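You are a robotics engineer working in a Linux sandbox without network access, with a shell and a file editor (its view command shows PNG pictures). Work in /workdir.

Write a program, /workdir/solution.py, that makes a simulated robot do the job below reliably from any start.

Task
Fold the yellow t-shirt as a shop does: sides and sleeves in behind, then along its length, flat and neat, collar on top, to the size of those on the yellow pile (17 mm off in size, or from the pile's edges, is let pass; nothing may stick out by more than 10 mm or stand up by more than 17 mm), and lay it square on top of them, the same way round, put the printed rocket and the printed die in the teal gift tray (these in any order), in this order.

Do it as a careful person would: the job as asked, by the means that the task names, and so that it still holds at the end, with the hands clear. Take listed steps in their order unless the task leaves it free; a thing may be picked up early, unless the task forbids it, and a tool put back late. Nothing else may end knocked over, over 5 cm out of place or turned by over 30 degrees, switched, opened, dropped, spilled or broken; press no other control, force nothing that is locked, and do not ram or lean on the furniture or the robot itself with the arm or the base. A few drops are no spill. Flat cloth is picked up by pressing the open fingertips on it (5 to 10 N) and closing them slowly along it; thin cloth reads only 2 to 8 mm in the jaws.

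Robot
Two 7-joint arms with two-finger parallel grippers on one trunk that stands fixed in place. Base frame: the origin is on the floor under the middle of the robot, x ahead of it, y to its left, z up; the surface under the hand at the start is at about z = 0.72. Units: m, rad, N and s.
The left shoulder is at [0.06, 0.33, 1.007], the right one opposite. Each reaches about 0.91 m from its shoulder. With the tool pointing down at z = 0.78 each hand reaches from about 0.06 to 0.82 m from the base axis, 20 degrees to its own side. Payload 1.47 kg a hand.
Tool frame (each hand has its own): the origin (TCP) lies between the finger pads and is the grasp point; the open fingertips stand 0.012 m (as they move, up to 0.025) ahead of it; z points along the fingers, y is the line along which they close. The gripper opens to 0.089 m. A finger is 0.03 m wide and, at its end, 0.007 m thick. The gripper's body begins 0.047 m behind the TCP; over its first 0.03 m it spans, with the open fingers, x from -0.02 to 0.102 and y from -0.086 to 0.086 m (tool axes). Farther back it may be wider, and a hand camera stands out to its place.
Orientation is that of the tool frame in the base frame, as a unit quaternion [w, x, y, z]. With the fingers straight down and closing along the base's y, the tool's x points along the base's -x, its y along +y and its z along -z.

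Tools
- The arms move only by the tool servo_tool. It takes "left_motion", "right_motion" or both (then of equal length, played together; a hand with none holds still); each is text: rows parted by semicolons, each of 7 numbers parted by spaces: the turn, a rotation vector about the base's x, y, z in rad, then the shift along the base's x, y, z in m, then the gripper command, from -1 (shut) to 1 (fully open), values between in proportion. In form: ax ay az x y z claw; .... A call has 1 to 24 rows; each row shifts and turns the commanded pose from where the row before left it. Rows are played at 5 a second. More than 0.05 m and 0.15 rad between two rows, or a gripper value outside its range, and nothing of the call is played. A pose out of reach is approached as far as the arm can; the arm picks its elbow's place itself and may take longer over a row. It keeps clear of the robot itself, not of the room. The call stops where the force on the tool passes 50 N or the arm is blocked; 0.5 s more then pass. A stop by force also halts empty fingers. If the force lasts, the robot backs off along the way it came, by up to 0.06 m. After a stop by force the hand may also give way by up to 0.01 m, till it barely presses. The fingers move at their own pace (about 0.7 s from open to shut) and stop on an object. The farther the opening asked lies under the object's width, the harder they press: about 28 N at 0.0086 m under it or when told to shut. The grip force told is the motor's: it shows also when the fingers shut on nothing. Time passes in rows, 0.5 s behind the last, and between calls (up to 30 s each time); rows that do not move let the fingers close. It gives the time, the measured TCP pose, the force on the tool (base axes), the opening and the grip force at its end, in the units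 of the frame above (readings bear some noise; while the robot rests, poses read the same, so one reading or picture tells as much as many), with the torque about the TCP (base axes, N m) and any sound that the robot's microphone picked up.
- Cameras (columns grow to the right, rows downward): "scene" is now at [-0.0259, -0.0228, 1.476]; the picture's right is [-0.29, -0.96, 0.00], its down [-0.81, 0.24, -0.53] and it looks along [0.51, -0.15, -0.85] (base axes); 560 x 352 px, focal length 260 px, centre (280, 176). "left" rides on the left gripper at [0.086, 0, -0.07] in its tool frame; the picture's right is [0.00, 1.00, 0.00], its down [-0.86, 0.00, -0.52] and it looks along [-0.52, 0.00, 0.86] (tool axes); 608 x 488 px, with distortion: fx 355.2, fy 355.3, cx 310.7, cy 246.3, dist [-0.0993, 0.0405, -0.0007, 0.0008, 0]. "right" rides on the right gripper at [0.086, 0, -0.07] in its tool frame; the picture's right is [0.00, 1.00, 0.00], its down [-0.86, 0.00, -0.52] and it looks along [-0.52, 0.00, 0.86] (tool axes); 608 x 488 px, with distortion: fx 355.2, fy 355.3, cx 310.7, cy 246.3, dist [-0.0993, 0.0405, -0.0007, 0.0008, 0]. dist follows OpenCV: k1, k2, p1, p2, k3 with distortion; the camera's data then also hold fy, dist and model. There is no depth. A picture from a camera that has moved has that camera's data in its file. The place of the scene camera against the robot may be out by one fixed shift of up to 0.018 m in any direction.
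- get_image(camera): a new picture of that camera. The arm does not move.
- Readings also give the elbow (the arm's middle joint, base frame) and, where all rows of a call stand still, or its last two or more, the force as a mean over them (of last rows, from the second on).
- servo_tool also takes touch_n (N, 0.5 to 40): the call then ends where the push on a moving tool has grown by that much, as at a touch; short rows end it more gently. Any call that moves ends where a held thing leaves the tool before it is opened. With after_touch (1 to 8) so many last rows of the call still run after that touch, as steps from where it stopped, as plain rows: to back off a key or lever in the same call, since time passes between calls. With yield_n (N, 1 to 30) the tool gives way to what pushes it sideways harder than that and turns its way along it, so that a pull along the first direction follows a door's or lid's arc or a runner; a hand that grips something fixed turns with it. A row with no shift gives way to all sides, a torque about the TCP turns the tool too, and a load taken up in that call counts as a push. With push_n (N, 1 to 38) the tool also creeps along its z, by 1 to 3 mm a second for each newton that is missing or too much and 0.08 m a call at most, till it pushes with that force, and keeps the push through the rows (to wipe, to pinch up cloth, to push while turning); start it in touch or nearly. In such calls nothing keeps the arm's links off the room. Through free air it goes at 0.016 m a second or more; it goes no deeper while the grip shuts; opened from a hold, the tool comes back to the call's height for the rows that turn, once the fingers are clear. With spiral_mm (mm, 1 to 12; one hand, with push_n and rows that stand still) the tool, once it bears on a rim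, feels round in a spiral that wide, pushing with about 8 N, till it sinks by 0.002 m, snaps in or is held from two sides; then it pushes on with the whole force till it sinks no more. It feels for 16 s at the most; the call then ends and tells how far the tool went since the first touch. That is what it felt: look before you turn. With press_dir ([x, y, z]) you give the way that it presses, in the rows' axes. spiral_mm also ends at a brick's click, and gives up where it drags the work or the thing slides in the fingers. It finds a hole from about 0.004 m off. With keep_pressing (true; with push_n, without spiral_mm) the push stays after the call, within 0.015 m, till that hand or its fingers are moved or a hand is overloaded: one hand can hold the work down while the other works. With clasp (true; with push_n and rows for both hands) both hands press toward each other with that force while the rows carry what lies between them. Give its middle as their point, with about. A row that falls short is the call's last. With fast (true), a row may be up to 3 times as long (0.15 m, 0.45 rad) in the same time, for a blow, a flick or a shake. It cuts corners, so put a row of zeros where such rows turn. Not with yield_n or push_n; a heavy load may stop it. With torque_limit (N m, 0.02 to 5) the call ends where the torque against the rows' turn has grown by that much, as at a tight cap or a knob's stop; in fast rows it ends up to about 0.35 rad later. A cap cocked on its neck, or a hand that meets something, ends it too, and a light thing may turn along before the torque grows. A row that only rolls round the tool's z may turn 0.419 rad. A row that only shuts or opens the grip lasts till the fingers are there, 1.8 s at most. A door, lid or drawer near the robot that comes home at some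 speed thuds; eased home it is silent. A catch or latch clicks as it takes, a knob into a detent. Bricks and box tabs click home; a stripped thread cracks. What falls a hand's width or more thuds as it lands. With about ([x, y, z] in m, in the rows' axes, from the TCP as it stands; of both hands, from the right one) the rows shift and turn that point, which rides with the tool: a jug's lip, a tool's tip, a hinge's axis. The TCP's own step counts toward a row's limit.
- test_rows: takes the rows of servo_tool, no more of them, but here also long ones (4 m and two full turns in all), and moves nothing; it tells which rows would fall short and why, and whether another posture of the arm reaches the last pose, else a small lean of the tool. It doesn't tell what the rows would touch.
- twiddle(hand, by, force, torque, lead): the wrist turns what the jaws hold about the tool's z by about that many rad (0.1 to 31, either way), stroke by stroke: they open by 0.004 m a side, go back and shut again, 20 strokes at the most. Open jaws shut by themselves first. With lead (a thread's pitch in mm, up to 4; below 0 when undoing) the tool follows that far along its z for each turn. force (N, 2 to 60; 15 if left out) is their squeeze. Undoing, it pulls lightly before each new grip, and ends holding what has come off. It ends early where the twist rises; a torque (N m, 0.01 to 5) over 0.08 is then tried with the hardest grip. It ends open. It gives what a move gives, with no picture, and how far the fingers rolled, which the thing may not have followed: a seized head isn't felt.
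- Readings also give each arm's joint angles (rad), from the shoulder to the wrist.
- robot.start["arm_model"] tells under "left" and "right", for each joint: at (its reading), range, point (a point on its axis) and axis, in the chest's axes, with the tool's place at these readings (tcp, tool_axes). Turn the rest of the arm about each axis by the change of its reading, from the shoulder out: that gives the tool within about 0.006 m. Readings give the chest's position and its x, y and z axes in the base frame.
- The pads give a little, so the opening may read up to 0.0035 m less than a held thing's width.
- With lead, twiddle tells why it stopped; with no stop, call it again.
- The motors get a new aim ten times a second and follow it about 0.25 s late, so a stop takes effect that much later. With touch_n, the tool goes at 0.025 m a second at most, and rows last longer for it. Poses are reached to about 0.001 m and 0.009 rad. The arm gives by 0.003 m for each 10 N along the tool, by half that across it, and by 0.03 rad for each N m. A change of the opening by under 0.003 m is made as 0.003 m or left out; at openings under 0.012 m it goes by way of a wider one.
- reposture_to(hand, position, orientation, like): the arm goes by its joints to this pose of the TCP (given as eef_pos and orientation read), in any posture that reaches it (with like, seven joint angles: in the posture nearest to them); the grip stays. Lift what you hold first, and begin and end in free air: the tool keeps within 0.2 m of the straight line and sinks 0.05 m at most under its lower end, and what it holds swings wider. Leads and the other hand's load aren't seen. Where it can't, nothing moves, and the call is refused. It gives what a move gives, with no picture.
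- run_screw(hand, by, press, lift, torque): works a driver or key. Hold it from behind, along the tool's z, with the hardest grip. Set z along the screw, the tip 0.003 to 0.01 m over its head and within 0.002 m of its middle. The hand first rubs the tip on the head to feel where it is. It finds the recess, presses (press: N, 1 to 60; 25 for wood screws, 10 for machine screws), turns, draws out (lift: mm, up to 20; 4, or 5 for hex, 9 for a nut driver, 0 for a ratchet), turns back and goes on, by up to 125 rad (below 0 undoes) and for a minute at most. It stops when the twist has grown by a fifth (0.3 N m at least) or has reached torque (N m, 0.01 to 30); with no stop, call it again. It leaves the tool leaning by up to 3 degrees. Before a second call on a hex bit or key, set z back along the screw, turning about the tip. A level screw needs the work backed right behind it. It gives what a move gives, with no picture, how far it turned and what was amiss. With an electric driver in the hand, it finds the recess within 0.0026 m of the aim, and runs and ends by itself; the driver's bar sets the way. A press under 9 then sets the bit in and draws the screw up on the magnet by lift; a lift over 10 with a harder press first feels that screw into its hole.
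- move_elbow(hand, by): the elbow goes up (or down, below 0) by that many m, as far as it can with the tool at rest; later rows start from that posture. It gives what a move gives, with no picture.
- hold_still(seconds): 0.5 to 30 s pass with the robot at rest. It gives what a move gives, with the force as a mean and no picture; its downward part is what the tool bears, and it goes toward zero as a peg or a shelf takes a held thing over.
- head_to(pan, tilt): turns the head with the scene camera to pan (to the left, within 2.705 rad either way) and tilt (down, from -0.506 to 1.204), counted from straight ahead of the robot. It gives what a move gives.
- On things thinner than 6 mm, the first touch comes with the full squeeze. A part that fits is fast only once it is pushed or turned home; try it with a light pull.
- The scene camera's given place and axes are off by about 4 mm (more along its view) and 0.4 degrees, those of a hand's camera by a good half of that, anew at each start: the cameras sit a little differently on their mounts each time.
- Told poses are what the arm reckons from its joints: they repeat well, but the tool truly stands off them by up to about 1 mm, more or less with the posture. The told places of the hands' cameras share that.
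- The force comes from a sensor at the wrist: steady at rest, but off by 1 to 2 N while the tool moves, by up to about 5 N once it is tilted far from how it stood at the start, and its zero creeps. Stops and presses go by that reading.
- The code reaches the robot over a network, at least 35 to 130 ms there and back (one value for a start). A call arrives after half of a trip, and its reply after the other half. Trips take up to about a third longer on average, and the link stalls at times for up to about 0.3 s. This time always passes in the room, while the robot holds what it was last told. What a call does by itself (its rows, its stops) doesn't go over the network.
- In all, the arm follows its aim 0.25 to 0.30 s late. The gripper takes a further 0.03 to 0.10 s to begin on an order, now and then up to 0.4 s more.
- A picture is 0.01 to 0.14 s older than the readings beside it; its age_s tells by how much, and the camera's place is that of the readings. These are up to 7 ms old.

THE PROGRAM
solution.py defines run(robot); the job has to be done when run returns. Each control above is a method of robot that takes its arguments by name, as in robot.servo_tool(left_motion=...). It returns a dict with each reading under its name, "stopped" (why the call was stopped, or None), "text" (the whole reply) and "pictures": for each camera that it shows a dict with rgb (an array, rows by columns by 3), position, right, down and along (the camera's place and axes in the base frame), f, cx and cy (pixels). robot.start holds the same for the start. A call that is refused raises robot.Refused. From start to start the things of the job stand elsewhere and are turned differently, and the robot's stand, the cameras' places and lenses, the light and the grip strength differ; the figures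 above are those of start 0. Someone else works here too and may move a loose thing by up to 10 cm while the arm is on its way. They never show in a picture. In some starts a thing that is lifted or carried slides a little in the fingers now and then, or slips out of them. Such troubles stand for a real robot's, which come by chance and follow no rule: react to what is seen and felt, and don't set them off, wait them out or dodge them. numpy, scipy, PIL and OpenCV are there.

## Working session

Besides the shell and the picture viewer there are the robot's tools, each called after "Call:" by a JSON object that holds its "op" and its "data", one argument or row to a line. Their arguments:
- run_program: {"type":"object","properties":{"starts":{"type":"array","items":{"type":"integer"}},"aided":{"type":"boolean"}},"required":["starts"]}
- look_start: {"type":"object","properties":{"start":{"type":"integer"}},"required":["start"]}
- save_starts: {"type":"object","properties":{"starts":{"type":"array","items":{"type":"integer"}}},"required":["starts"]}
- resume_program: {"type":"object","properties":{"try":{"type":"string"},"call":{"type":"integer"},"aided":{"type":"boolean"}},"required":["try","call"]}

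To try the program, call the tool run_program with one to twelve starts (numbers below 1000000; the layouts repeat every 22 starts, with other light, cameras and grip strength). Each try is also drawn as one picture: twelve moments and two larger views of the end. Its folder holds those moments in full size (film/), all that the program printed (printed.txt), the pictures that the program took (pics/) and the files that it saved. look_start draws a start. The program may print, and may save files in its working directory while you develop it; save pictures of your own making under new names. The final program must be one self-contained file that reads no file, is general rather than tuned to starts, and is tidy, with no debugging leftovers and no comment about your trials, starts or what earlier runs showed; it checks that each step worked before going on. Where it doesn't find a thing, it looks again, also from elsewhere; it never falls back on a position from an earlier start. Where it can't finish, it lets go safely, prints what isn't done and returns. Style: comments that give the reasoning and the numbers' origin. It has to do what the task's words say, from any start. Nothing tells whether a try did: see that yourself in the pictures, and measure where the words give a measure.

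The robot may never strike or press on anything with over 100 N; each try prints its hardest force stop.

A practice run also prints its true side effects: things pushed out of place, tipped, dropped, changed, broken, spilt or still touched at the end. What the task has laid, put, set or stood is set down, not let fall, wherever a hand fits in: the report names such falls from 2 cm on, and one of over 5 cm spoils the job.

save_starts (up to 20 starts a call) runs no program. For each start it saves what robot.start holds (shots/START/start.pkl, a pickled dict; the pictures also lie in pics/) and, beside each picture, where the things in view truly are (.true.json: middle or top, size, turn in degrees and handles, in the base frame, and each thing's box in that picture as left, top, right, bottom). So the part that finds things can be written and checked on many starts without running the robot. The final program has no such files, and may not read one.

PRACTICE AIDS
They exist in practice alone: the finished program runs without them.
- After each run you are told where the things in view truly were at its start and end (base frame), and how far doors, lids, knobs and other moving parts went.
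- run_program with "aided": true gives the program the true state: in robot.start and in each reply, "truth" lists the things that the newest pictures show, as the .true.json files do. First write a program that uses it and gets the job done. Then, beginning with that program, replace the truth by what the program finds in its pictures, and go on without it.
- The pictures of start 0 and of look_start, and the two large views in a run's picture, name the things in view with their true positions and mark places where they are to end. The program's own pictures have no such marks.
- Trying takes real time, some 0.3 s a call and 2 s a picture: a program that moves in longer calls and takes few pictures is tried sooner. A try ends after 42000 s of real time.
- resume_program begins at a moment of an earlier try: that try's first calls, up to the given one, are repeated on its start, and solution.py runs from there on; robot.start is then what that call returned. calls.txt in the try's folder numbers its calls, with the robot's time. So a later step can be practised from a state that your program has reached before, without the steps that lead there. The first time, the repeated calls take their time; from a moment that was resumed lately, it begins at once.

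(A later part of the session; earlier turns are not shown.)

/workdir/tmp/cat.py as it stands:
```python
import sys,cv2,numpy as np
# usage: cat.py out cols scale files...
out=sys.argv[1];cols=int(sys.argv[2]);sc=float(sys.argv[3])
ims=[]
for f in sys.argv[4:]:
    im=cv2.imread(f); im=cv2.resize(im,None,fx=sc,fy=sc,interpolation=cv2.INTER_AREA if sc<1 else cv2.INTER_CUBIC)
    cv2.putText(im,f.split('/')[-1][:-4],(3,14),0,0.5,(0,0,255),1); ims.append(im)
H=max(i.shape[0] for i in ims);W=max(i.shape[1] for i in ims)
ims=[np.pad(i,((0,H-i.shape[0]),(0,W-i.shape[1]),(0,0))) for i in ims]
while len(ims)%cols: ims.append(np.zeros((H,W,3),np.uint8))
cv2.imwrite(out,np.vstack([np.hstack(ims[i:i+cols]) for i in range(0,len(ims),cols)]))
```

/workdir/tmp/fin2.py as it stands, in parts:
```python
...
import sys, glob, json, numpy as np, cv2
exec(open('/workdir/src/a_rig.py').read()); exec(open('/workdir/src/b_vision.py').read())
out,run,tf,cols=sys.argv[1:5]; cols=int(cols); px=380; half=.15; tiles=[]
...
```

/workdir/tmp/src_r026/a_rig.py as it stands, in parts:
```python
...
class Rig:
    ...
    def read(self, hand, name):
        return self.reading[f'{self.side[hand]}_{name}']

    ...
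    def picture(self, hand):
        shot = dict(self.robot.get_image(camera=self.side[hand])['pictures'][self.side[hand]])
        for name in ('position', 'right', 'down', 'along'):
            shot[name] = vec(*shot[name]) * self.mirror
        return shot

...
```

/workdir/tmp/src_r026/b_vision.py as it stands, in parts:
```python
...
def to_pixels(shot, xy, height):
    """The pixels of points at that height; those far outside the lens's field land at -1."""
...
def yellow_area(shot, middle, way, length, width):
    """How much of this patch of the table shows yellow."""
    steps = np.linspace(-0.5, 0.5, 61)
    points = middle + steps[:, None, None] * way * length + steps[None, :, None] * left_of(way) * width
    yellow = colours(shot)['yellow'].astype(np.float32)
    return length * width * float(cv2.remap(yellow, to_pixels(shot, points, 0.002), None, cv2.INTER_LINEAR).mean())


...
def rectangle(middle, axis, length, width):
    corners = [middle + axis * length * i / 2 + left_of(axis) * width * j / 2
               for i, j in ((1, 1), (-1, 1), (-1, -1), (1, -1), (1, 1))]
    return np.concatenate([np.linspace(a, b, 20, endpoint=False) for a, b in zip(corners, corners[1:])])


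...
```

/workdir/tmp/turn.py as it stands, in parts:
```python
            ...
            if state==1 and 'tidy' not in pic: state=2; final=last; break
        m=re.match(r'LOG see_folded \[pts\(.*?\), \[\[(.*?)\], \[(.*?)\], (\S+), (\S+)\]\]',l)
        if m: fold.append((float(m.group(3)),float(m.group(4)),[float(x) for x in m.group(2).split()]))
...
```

View /workdir/tmp/a.png

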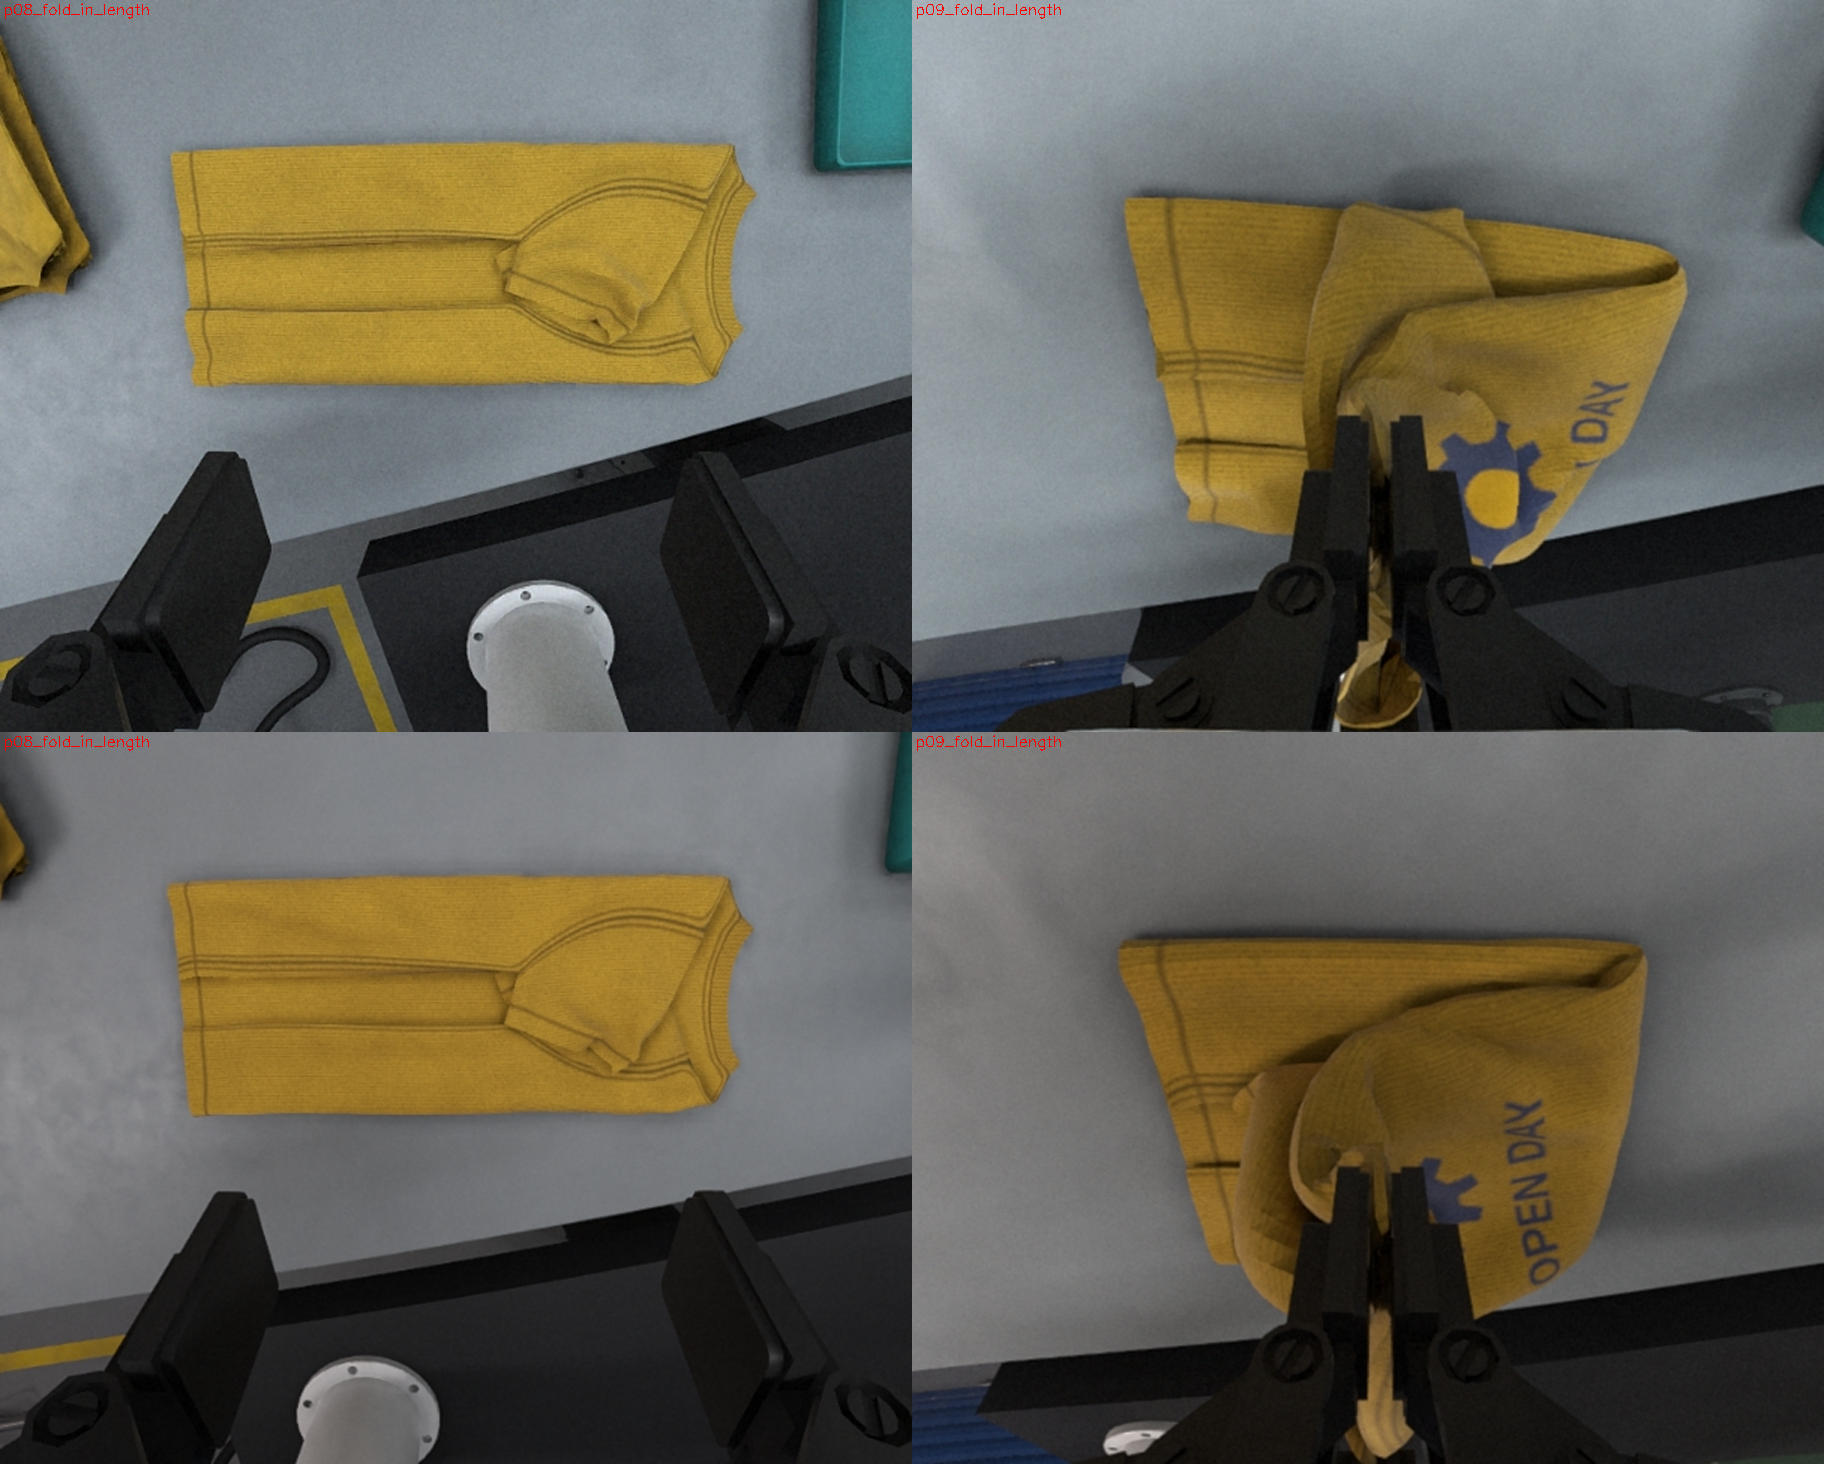

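```bash
cd /workdir; d=runs/026_start272; python3 tmp/cat.py tmp/a.png 4 0.75 $d/p11*g $d/p17*g $d/p18*g $d/p20*g $d/p21*g $d/p23*g $d/p24*g $d/p26*g; grep -n "yellow_area\|TROUBLE\|see_folded \[" $d/log.txt | cut -c1-160; grep -A1 "lay_on_pile.take_corners.pinch n=7" $d/log.txt | cut -c1-170;  for s in 284 281 268; do echo == $s; grep -A1 "smooth_shoulders.press_along" runs/026_start$s/log.txt | grep -v "^--" | paste - - | sed 's/onto_pile.tidy.smooth_shoulders.//; s/q=.*T=/T=/' | cut -c1-200; done
```

```text
151:LOG see_folded [pts([ 0.446 -0.096]), [[ 0.445 -0.101], [-0.1    0.995], 0.2320, 0.1880]]
181:LOG see_folded [pts([ 0.663 -0.141]), [[ 0.656 -0.141], [ 0.996 -0.087], 0.2340, 0.1869]]
227:LOG see_folded [pts([ 0.662 -0.141]), [[ 0.656 -0.141], [ 0.997 -0.079], 0.2340, 0.1863]]
261:LOG yellow_area 0.0005
271:TROUBLE Missed ('a layer of the folded shirt stayed on the table',) onto_pile.lay_on_pile.give_back
283:LOG see_folded [pts([ 0.651 -0.135]), [[ 0.641 -0.136], [ 0.984 -0.179], 0.2247, 0.1855]]
345:LOG yellow_area 0.0003
355:TROUBLE Missed ('a layer of the folded shirt stayed on the table',) onto_pile.lay_on_pile.give_back
367:LOG see_folded [pts([ 0.64 -0.13]), [[ 0.632 -0.13 ], [ 0.962 -0.275], 0.2237, 0.1844]]
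401:LOG yellow_area 0.0000
196.7 4433 onto_pile.lay_on_pile.take_corners.pinch n=7
      i [ 0.632 -0.065  0.007  1.49   0.111 -0.017] F=[-2.8, 1.5, 12.1] o=0.0164 q=0.5 1.0 0.1 1.2 -0.2 0.8 -0.9 T=[0.01, -0.1, 0.0]
--
208.3 5051 onto_pile.lay_on_pile.take_corners.pinch n=7
      o [ 0.62  -0.209  0.007 -4.79   0.112 -0.003] F=[0.0, 0.3, 9.3] o=0.0071 q=0.1 0.6 0.1 1.9 -0.2 0.5 2.0 T=[0.15, -0.13, -0.01]
--
235.8 5836 onto_pile.lay_on_pile.take_corners.pinch n=7
      i [ 0.629 -0.06   0.008  1.395  0.113 -0.026] F=[-1.5, 0.9, 12.0] o=0.0093 q=0.4 1.0 0.2 1.3 -0.3 0.8 -1.0 T=[-0.07, -0.14, -0.02]
--
244.9 6363 onto_pile.lay_on_pile.take_corners.pinch n=7
      o [ 0.602 -0.2    0.006 -4.892  0.107 -0.012] F=[-1.6, 0.0, 7.8] o=0.0053 q=0.2 0.6 0.0 2.0 -0.1 0.5 2.1 T=[0.19, -0.11, 0.04]
--
253.5 6953 onto_pile.lay_on_pile.take_corners.pinch n=7
      o [ 0.607 -0.203  0.006 -4.89   0.102 -0.016] F=[-2.5, 0.4, 9.8] o=0.0056 q=0.2 0.6 -0.0 2.0 -0.1 0.5 2.0 T=[0.06, -0.11, 0.03]
--
262.7 7404 onto_pile.lay_on_pile.take_corners.pinch n=7
      o [ 0.612 -0.204  0.006 -4.894  0.098 -0.015] F=[-2.4, -0.3, 9.4] o=0.0065 q=0.3 0.6 -0.0 1.9 -0.0 0.5 2.0 T=[0.23, -0.09, 0.04]
--
293.9 7880 onto_pile.lay_on_pile.take_corners.pinch n=7
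      i [ 0.63  -0.055  0.007  1.294  0.107 -0.035] F=[1.2, 0.0, 10.8] o=0.0105 q=0.4 1.0 0.3 1.3 -0.4 0.8 -1.0 T=[-0.07, -0.11, -0.02]
--
303.7 8207 onto_pile.lay_on_pile.take_corners.pinch n=7
      o [ 0.588 -0.189  0.006 -4.984  0.109 -0.021] F=[-1.6, 1.0, 7.7] o=0.0059 q=0.4 0.5 -0.1 2.0 -0.0 0.5 2.1 T=[0.15, -0.1, 0.03]
== 284
254.3 6273 press_along.travel n=12	      i [ 0.46   0.33   0.22   3.136  0.006 -0.004] F=[0.3, -0.2, 0.0] o=0.0496 T=[0.03, 0.04, 0.01]
255.1 6276 press_along n=1	      o [ 0.441 -0.346  0.095 -4.437 -0.182 -0.051] F=[0.3, -0.3, 0.0] o=0.0204 T=[0.03, 0.04, -0.02] 
257.6 6392 press_along n=5	      o [ 0.442 -0.345  0.059 -4.437 -0.173 -0.05 ] F=[0.5, -0.1, 3.5] o=0.0204 T=[-0.03, 0.05, -0.02] 
258.8 6470 press_along n=3	      o [ 0.442 -0.345  0.058 -4.439 -0.172 -0.048] F=[0.6, -0.2, 4.9] o=0.0204 T=[-0.05, 0.0, -0.02] 
261.2 6635 press_along n=9	      o [ 0.409 -0.355  0.045 -4.444 -0.046 -0.008] F=[1.7, -0.6, 2.5] o=0.0872 T=[-0.07, -0.11, 0.01] 
262.0 6691 press_along n=1	      o [ 0.408 -0.355  0.083 -4.444 -0.046 -0.008] F=[-0.1, -0.1, -0.1] o=0.0863 T=[-0.02, 0.0, -0.02] 
264.1 6732 press_along n=3	      o [ 0.42  -0.227  0.096 -4.68  -0.191 -0.01 ] F=[0.2, -0.1, -0.2] o=0.0204 T=[-0.01, 0.03, -0.01] 
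266.8 6821 press_along n=5	      o [ 0.421 -0.226  0.054 -4.68  -0.19  -0.012] F=[0.1, 0.2, 3.4] o=0.0204 T=[0.01, 0.0, -0.02] 
268.0 6869 press_along n=3	      o [ 0.422 -0.226  0.053 -4.678 -0.185 -0.01 ] F=[0.5, 0.6, 5.3] o=0.0204 T=[0.01, -0.05, -0.02] 
270.9 7004 press_along n=9	      o [ 0.385 -0.227  0.039 -4.68  -0.058 -0.005] F=[-0.8, -0.2, 0.6] o=0.088 T=[-0.03, -0.01, -0.01] 
272.6 7046 press_along n=1	      o [ 0.387 -0.226  0.084 -4.681 -0.062 -0.004] F=[0.3, -0.3, -0.5] o=0.0868 T=[0.01, 0.05, -0.01] 
== 281
235.1 5137 press_along.travel n=12	      i [ 0.46   0.331  0.22   3.142  0.002 -0.002] F=[0.0, -0.2, 0.2] o=0.0504 T=[0.03, -0.01, 0.01]
235.9 5140 press_along n=1	      o [ 0.391 -0.52   0.094 -4.684 -0.191 -0.007] F=[0.8, -0.3, -0.5] o=0.0204 T=[0.03, 0.13, 0.01]
238.5 5235 press_along n=5	      o [ 0.391 -0.519  0.056 -4.684 -0.185 -0.007] F=[0.3, -0.2, 2.4] o=0.0199 T=[0.03, 0.05, 0.0] 
239.7 5298 press_along n=3	      o [ 0.391 -0.52   0.054 -4.684 -0.183 -0.01 ] F=[1.0, -0.4, 4.8] o=0.0204 T=[0.01, 0.04, 0.0]
242.1 5465 press_along n=9	      o [ 0.358 -0.52   0.041 -4.684 -0.047 -0.008] F=[1.1, 0.1, 3.5] o=0.0876 T=[0.0, -0.11, 0.0]
242.9 5510 press_along n=1	      o [ 0.356 -0.52   0.084 -4.687 -0.049 -0.008] F=[0.8, -0.1, 0.0] o=0.0867 T=[0.02, 0.12, 0.0]
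244.3 5523 press_along n=3	      o [ 0.4   -0.398  0.096 -4.922 -0.192  0.049] F=[0.3, 0.0, -0.7] o=0.0204 T=[-0.01, 0.08, 0.01]
247.1 5613 press_along n=5	      o [ 0.401 -0.398  0.054 -4.92  -0.189  0.048] F=[-0.1, -0.5, 2.2] o=0.0204 T=[0.08, 0.03, -0.01] 
248.3 5681 press_along n=3	      o [ 0.401 -0.398  0.053 -4.92  -0.185  0.046] F=[1.2, 0.0, 4.8] o=0.0208 T=[0.09, 0.03, -0.01]
250.7 5832 press_along n=9	      o [ 0.366 -0.391  0.04  -4.922 -0.055  0.017] F=[1.9, 0.3, 1.6] o=0.0888 T=[0.04, -0.02, 0.0]
252.0 5881 press_along n=1	      o [ 0.366 -0.391  0.083 -4.922 -0.055  0.017] F=[0.9, -0.2, -0.5] o=0.0853 T=[0.04, 0.1, -0.01]
== 268
267.4 5887 press_along n=3	      o [ 0.423 -0.462  0.095 -4.231 -0.164 -0.086] F=[-0.4, -0.2, -0.2] o=0.0201 T=[0.04, -0.06, 0.0]
270.2 5969 press_along n=5	      o [ 0.423 -0.461  0.055 -4.231 -0.161 -0.085] F=[-0.5, -0.3, 3.6] o=0.0201 T=[-0.02, -0.07, 0.01] 
271.5 6041 press_along n=3	      o [ 0.423 -0.462  0.054 -4.231 -0.16  -0.083] F=[-0.3, -1.5, 5.5] o=0.0201 T=[-0.06, -0.08, 0.0]
273.9 6184 press_along n=9	      o [ 0.393 -0.477  0.043 -4.231 -0.042 -0.019] F=[-0.5, -0.7, 3.4] o=0.0872 T=[-0.06, -0.19, -0.03]
274.8 6218 press_along n=1	      o [ 0.392 -0.478  0.084 -4.233 -0.044 -0.022] F=[-0.4, -0.1, 0.3] o=0.0869 T=[0.02, -0.06, 0.0]
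276.9 6224 press_along n=3	      o [ 0.379 -0.351  0.095 -4.47  -0.186 -0.045] F=[-0.4, -0.1, -0.1] o=0.0204 T=[0.03, -0.06, 0.01]
279.6 6308 press_along n=5	      o [ 0.38  -0.351  0.055 -4.47  -0.183 -0.045] F=[-0.6, -0.1, 3.0] o=0.0204 T=[0.04, -0.06, 0.01] 
280.9 6387 press_along n=3	      o [ 0.381 -0.351  0.054 -4.47  -0.178 -0.046] F=[0.1, -0.7, 5.6] o=0.0207 T=[0.06, -0.13, 0.0]
283.4 6543 press_along n=9	      o [ 0.348 -0.359  0.042 -4.467 -0.053 -0.012] F=[-0.3, -0.6, 3.6] o=0.0876 T=[-0.03, -0.22, -0.02]
284.2 6592 press_along n=1	      o [ 0.347 -0.359  0.084 -4.467 -0.053 -0.019] F=[-0.2, 0.0, 0.6] o=0.0872 T=[0.0, -0.05, 0.01]
```

View /workdir/tmp/a.png

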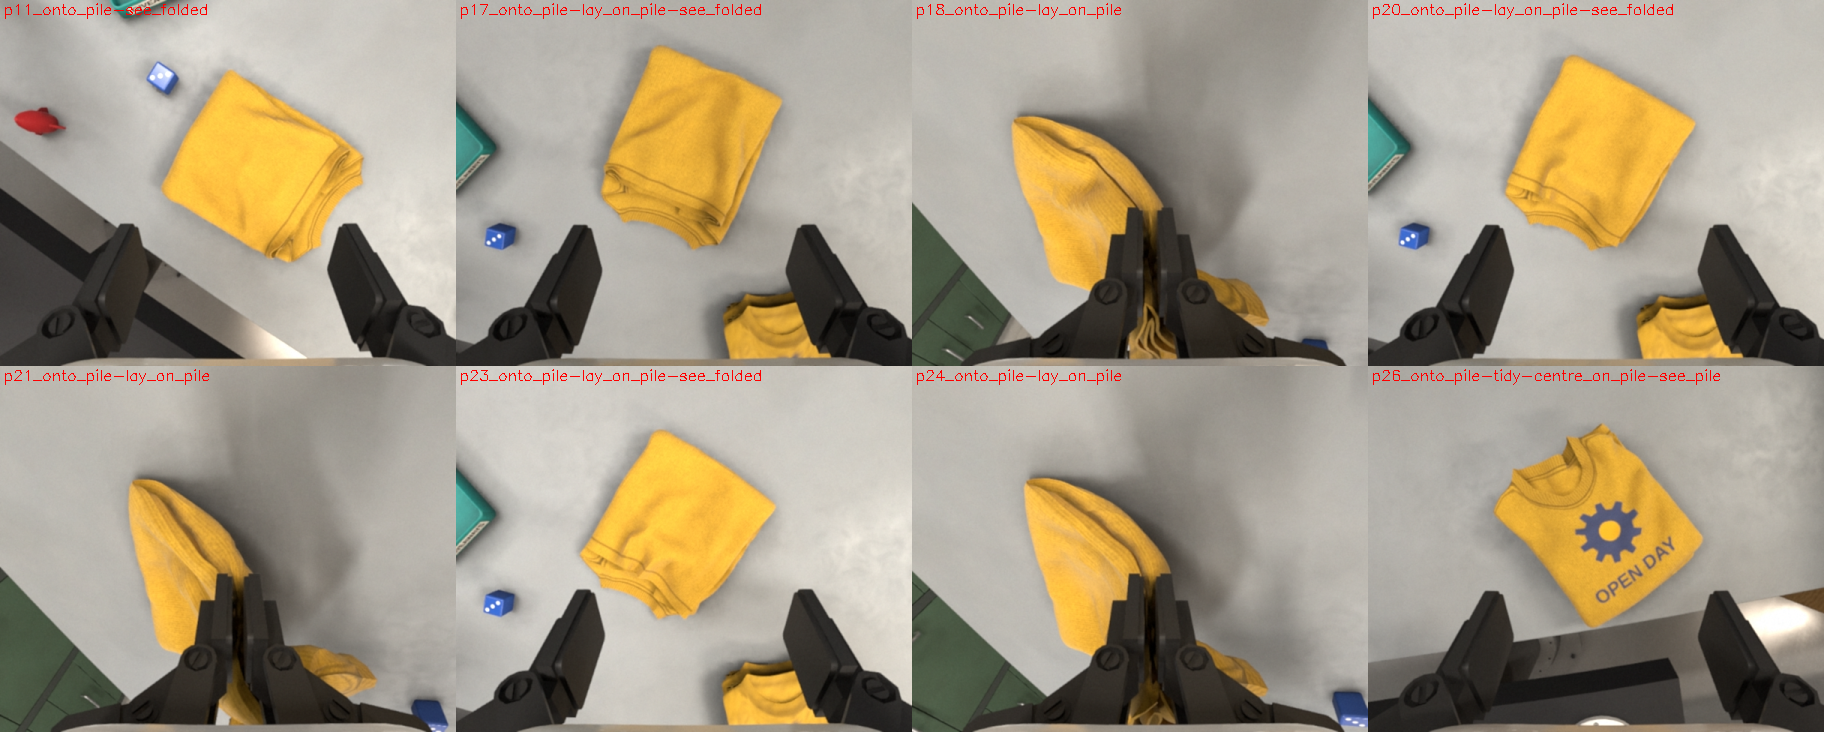

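```bash
cd /workdir; grep -H "LOG yellow_area" runs/0{18,19,20,21,23,26}_start*/log.txt | awk -F'[/ ]' '{printf "%s:%s  ", $2, $NF} END{print ""}' | sed 's/_start/-/g'; cat > tmp/under.py <<'E'
"""under.py OUT cols dirs: the patch that lay_on_pile checks, drawn into its picture"""
import sys, glob, json, re, numpy as np, cv2
exec(open('/workdir/src/a_rig.py').read()); exec(open('/workdir/src/b_vision.py').read())
def load(f):
    shot=json.load(open(f[:-4]+'.json')); shot['rgb']=cv2.imread(f)[:,:,::-1]
    for k in ('position','right','down','along'): shot[k]=np.array(shot[k])*(1,shot['mirror'],1)
    return shot
tiles=[]
for d in sys.argv[3:]:
    L=open(d+'/log.txt').read().split('\n')
    for i,l in enumerate(L):
        if l.startswith('PIC'): pic=l.split()[1]
        m=re.match(r'LOG see_folded \[pts\(.*?\), \[\[(.*?)\], \[(.*?)\], (\S+), (\S+)\]\]',l)
        if m: middle,ahead=[np.array(list(map(float,m.group(k).split()))) for k in (1,2)]; length=float(m.group(3))
        if l.startswith('LOG yellow_area'):
            shot=load(d+'/'+pic+'.png'); under=middle+ahead*(0.0225-length/2)
            im=shot['rgb'][:,:,::-1].copy()
            cv2.polylines(im,[to_pixels(shot,rectangle(under,ahead,.045,.189),.002).astype(np.int32)],True,(0,0,255),1)
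            cv2.polylines(im,[to_pixels(shot,rectangle(middle,ahead,length,.189),.002).astype(np.int32)],True,(255,0,0),1)
            im=im[150:,150:].copy()
            cv2.putText(im,'%s %.1f'%(d[5:],1e4*yellow_area(shot,under,ahead,.045,.189)),(3,14),0,.5,(0,0,255),1)
            tiles.append(im)
cols=int(sys.argv[2])
while len(tiles)%cols: tiles.append(tiles[0]*0)
cv2.imwrite(sys.argv[1],np.vstack([np.hstack(tiles[i:i+cols]) for i in range(0,len(tiles),cols)]))
E
python3 tmp/under.py tmp/a.png 4 runs/026_start{272,277,279,282,283,264,266} runs/018_start{79,71}
```

```text
019-134:0.0000  019-137:0.0001  019-141:0.0000  019-145:0.0000  019-150:0.0000  019-154:0.0000  019-160:0.0000  019-173:0.0000  019-175:0.0001  019-188:0.0000  019-190:0.0000  019-193:0.0000  020-198:0.0000  020-199:0.0000  020-201:0.0000  020-202:0.0000  020-205:0.0000  020-206:0.0000  020-207:0.0000  020-208:0.0000  020-209:0.0000  020-213:0.0000  020-214:0.0000  020-218:0.0000  021-220:0.0000  021-222:0.0000  021-223:0.0000  021-224:0.0000  021-226:0.0000  021-228:0.0001  021-229:0.0001  021-230:0.0000  021-236:0.0000  021-240:0.0000  023-221:0.0000  023-231:0.0000  023-232:0.0000  023-233:0.0000  023-234:0.0000  023-237:0.0000  023-239:0.0000  023-241:0.0000  023-246:0.0000  023-247:0.0000  023-249:0.0000  023-251:0.0000  026-264:0.0000  026-266:0.0000  026-268:0.0000  026-270:0.0000  026-272:0.0005  026-272:0.0003  026-272:0.0000  026-273:0.0000  026-277:0.0000  026-279:0.0000  026-281:0.0000  026-282:0.0000  026-283:0.0000  026-284:0.0000  
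```

View /workdir/tmp/a.png

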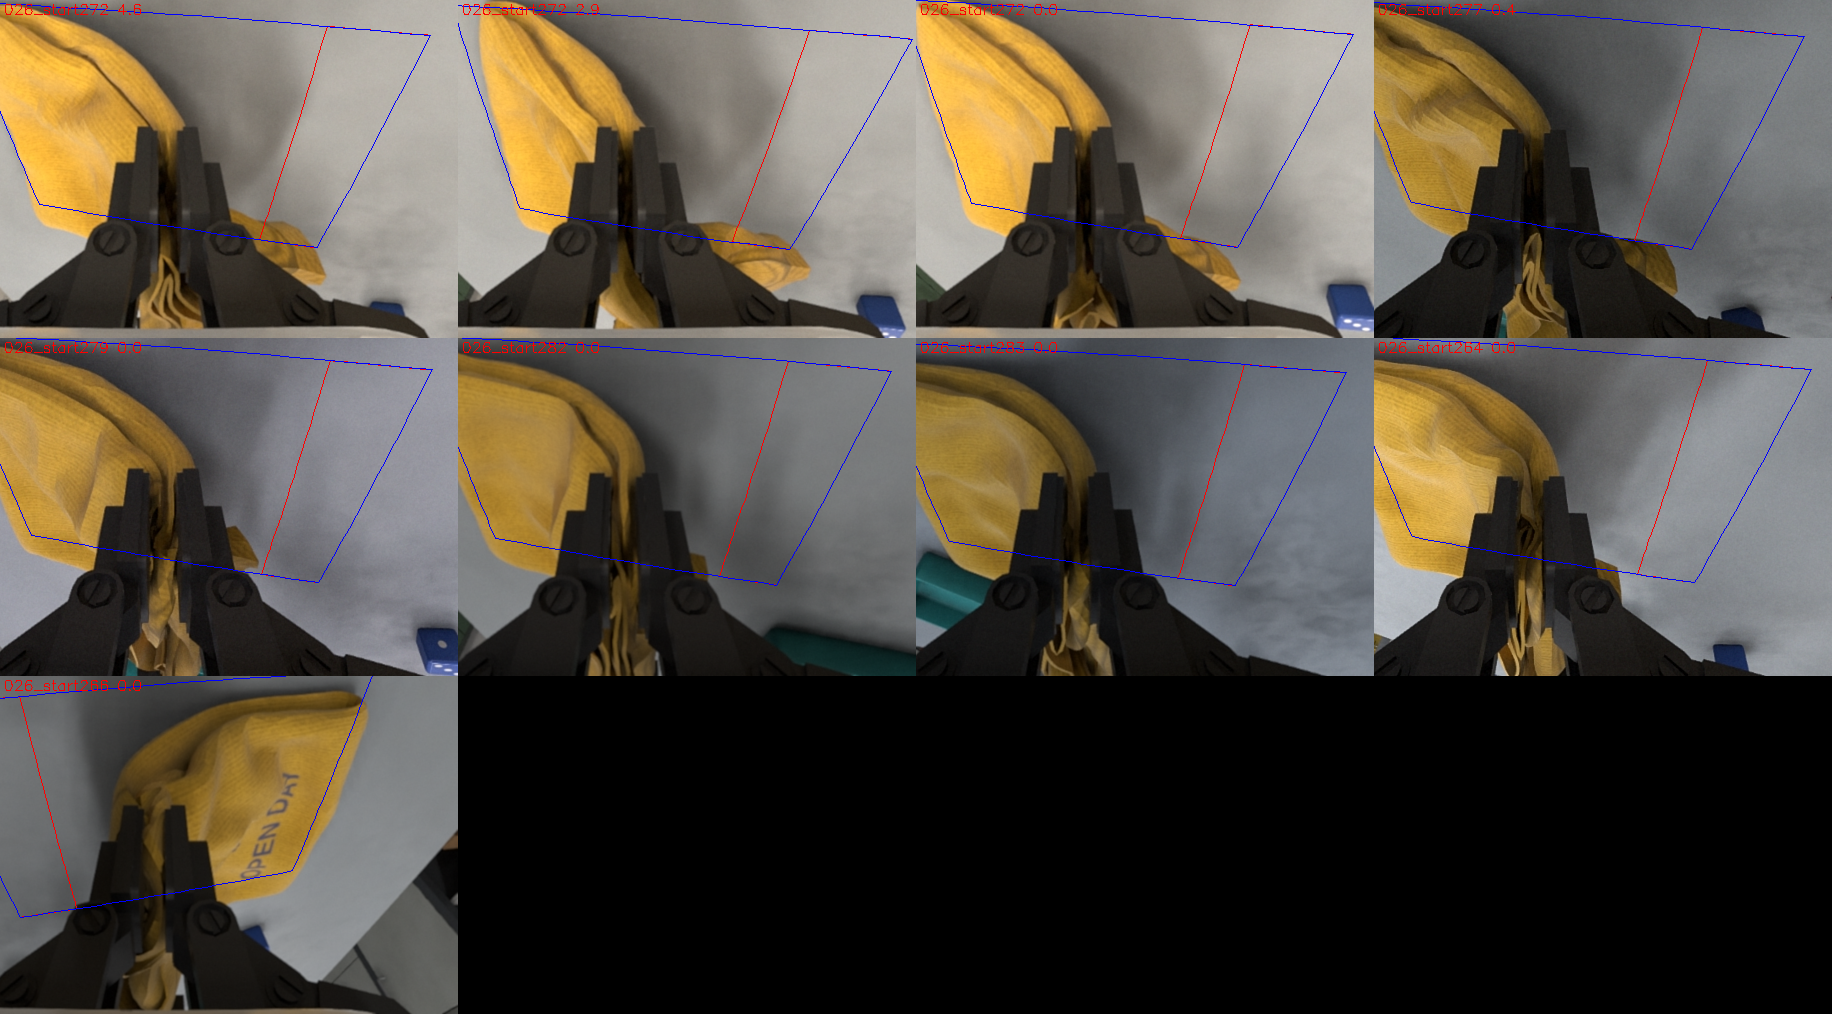

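```bash
cd /workdir; ls runs/018_start79/*lay_on_pile*.png runs/017_start1/*.png | tail -22 | xargs -n1 basename | tr '\n' ' '; grep -n "lay_on_pile\|see_folded" runs/018_start79/log.txt | grep "PIC\|LOG" | cut -c1-200; python3 tmp/cat.py tmp/a.png 4 0.7 $(for s in 79 71 73 88; do ls runs/018_start$s/p*lay_on_pile.png; done)
```

```text
p26_shirt_onto_pile-onto_pile-slide_pile-see_pile.png p27_shirt_onto_pile-onto_pile-slide_pile-see_pile.png p28_shirt_onto_pile-onto_pile-slide_pile-see_pile.png p29_shirt_onto_pile-onto_pile-slide_pile-see_pile.png p30_shirt_onto_pile-onto_pile-slide_pile-see_pile.png p31_shirt_onto_pile-onto_pile-slide_pile-see_pile.png p32_shirt_onto_pile-onto_pile-slide_pile-see_pile.png p33_fill_tray-find.png p34_fill_tray-find.png p35_fill_tray-find.png p36_fill_tray-put_in_tray.png p37_fill_tray-find.png p38_fill_tray-find.png p39_fill_tray-find.png p40_fill_tray-put_in_tray.png p41_fill_tray-find.png p42_fill_tray-find.png p43_fill_tray-find.png p17_onto_pile-lay_on_pile-see_folded.png p18_onto_pile-lay_on_pile.png p19_onto_pile-lay_on_pile.png p20_onto_pile-lay_on_pile.png 151:PIC p11_onto_pile-see_folded ('yellow t', [0.413, -0.082, 0.734], None, 0.775)
152:LOG see_folded [pts([ 0.413 -0.089]), [[ 0.413 -0.093], [-0.164  0.986], 0.227, 0.185]]
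181:PIC p13_onto_pile-see_folded ('yellow t', [0.66, -0.14, 0.733], None, 0.77)
182:LOG see_folded [pts([ 0.65  -0.137]), [[ 0.645 -0.141], [ 0.993 -0.117], 0.232, 0.189]]
226:PIC p17_onto_pile-lay_on_pile-see_folded ('yellow t', [0.66, -0.14, 0.733], None, 0.77) ('folded y', [0.402, -0.403, 0.751], -63.0, None) ('folded y', [0.41, -0.404, 0.73], -64.0, None)
227:LOG see_folded [pts([ 0.65  -0.137]), [[ 0.645 -0.141], [ 0.993 -0.117], 0.232, 0.189]]
260:PIC p18_onto_pile-lay_on_pile ('yellow t', [0.667, -0.144, 0.745], None, 0.815) ('folded y', [0.402, -0.403, 0.751], -63.0, None) ('folded y', [0.41, -0.404, 0.73], -64.0, None)
262:PIC p19_onto_pile-lay_on_pile ('yellow t', [0.667, -0.144, 0.745], None, 0.815) ('folded y', [0.402, -0.403, 0.751], -63.0, None) ('folded y', [0.41, -0.404, 0.73], -64.0, None)
270:PIC p20_onto_pile-lay_on_pile ('yellow t', [0.281, -0.476, 0.867], None, 0.998) ('folded y', [0.402, -0.403, 0.751], -63.0, None) ('folded y', [0.41, -0.404, 0.73], -64.0, None)ls: cannot access 'runs/018_start88/p*lay_on_pile.png': No such file or directory
```

View /workdir/tmp/a.png

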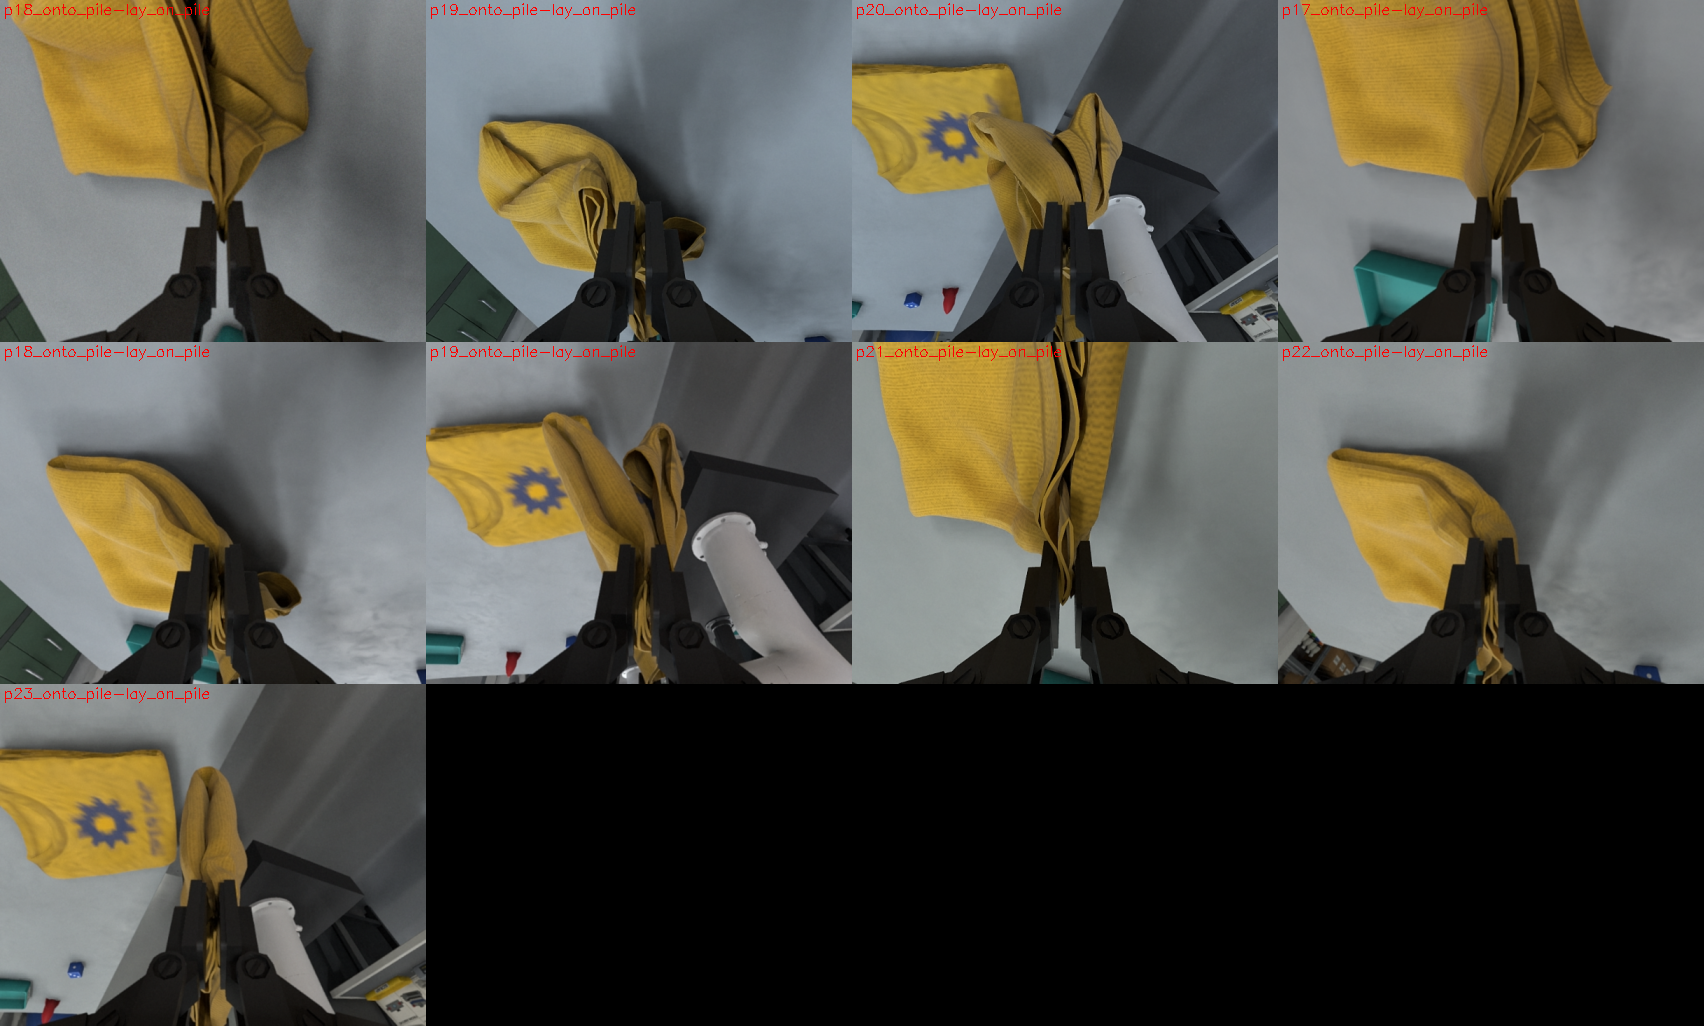

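```bash
cd /workdir; cat > tmp/o4.py <<'E'
import re,sys,glob
for d in sorted(glob.glob('runs/01[89]_start*')+glob.glob('runs/02[0136]_start*')):
    s=int(d.split('start')[-1])
    fam='N' if s%22 in (2,3,4,6,9,10,16,17,20) else 'F'
    L=open(d+'/log.txt').read().split('\n'); out=[]; first=True
    for i,l in enumerate(L):
        if 'lay_on_pile' in l and 'pinch' in l: first=True
        if 'lay_on_pile.carry' in l and 'n=' in l and first:
            first=False
            out.append('('+','.join('%.1f'%(1e3*float(re.search(r'o=(\S+)',L[i+k]).group(1))) for k in (1,2))+')')
        if l.startswith('LOG yellow_area') and float(l.split()[-1])>0: out.append(l.split()[-1])
    if out and fam=='F': print(d[5:].replace('_start','-'),' '.join(out),end=' | ')
E
python3 tmp/o4.py; python3 tmp/cat.py tmp/a.png 4 0.75 runs/026_start272/p18*g runs/026_start272/p21*g runs/018_start79/p19*g runs/018_start71/p18*g; ls runs/026_start272/film; grep -n "PIC p18\|PIC p21" -B4 runs/026_start272/log.txt | cut -c1-150
```

```text
018-107 (5.5,6.4) | 018-121 (6.5,6.8) | 018-124 (6.0,6.5) | 018-131 (6.9,6.9) | 018-71 (5.0,7.3) | 018-73 (7.3,6.5) | 018-79 (5.1,4.8) | 018-89 (7.2,7.2) | 019-137 (8.0,6.8) 0.0001 | 019-145 (8.1,7.3) | 019-150 (7.6,6.5) | 019-154 (6.5,5.7) | 019-173 (7.9,7.2) | 019-175 (6.7,6.1) 0.0001 | 019-188 (7.5,7.5) | 019-190 (7.5,6.5) | 020-198 (8.1,8.4) | 020-199 (8.4,7.3) | 020-205 (8.0,8.0) | 020-206 (8.3,4.3) | 020-209 (8.0,6.5) | 020-213 (8.4,7.6) | 021-220 (7.6,7.6) | 021-228 (7.7,7.3) 0.0001 | 023-221 (8.1,6.5) | 023-231 (8.1,7.7) | 023-232 (8.0,8.0) | 023-233 (7.6,3.6) | 023-234 (7.5,6.4) | 023-239 (8.0,6.0) | 023-241 (8.5,7.2) | 023-247 (8.1,6.5) | 023-249 (8.0,7.6) | 026-264 (8.0,8.4) | 026-272 (8.4,6.5) 0.0005 (8.4,5.3) 0.0003 (8.7,5.6) | 026-277 (9.2,6.5) |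 026-279 (8.4,8.7) | 026-282 (8.0,8.0) | 026-283 (7.3,7.9) | 00_0s.png
01_25s.png
02_52s.png
03_77s.png
04_100s.png
05_126s.png
06_172s.png
07_215s.png
08_269s.png
09_337s.png
10_416s.png
11_489s.png
256-      o [ 0.616 -0.21   0.024 -4.793  0.095 -0.008] F=[-0.8, -0.5, -0.3] o=0.0065 q=0.1 0.6 0.1 1.9 -0.2 0.6 2.0 T=[0.07, -0.12, 0.0]
257-211.3 5225 onto_pile.lay_on_pile.carry n=3
258-      i [ 0.654 -0.063  0.076  1.488  0.175 -0.155] F=[-0.2, -0.4, 0.1] o=0.0084 q=0.4 0.8 0.2 1.4 -0.2 0.7 -1.0 T=[0.06, 0.01, 0.01]
259-      o [ 0.641 -0.213  0.077 -4.794  0.197  0.13 ] F=[-0.4, -1.2, 0.1] o=0.0065 q=-0.0 0.5 0.2 2.0 -0.0 0.5 1.8 T=[0.17, -0.03, 0.03]
260:PIC p18_onto_pile-lay_on_pile
--
340-      o [ 0.61  -0.206  0.025 -4.892  0.086 -0.022] F=[-0.2, 0.3, -0.2] o=0.0053 q=0.3 0.5 -0.0 1.9 -0.0 0.6 2.0 T=[-0.05, -0.07, -0.01]
341-266.2 7528 onto_pile.lay_on_pile.carry n=3
342-      i [ 0.651 -0.06   0.076  1.395  0.165 -0.175] F=[-0.3, -0.2, 0.3] o=0.0084 q=0.3 0.8 0.3 1.4 -0.3 0.7 -1.0 T=[0.05, -0.03, -0.01]
343-      o [ 0.634 -0.211  0.078 -4.896  0.206  0.103] F=[-0.4, -0.9, 0.2] o=0.0053 q=0.1 0.4 0.1 2.0 0.1 0.5 1.9 T=[0.12, -0.04, 0.02]
344:PIC p21_onto_pile-lay_on_pile
```

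```bash
cd /workdir; fs=""; for d in runs/026_start{284,266,273} runs/023_start239; do fs="$fs $(ls $d/p*lay_on_pile-see_folded.png | tail -1) $(ls $d/p*centre_on_pile-see_pile.png) $(ls $d/p*_onto_pile-see_pile.png | tail -1)"; done; python3 - $fs <<'E'
import sys,cv2,numpy as np
T=[cv2.imread(f)[30:400,130:520] for f in sys.argv[1:]]
for t,f in zip(T,sys.argv[1:]): cv2.putText(t,f[14:17]+' '+f.split('/')[-1][:3],(3,14),0,.5,(0,0,255),1)
cv2.imwrite('tmp/a.png',np.vstack([np.hstack(T[i:i+4]) for i in range(0,16,4)]))
E
```

```text
(no output)
```

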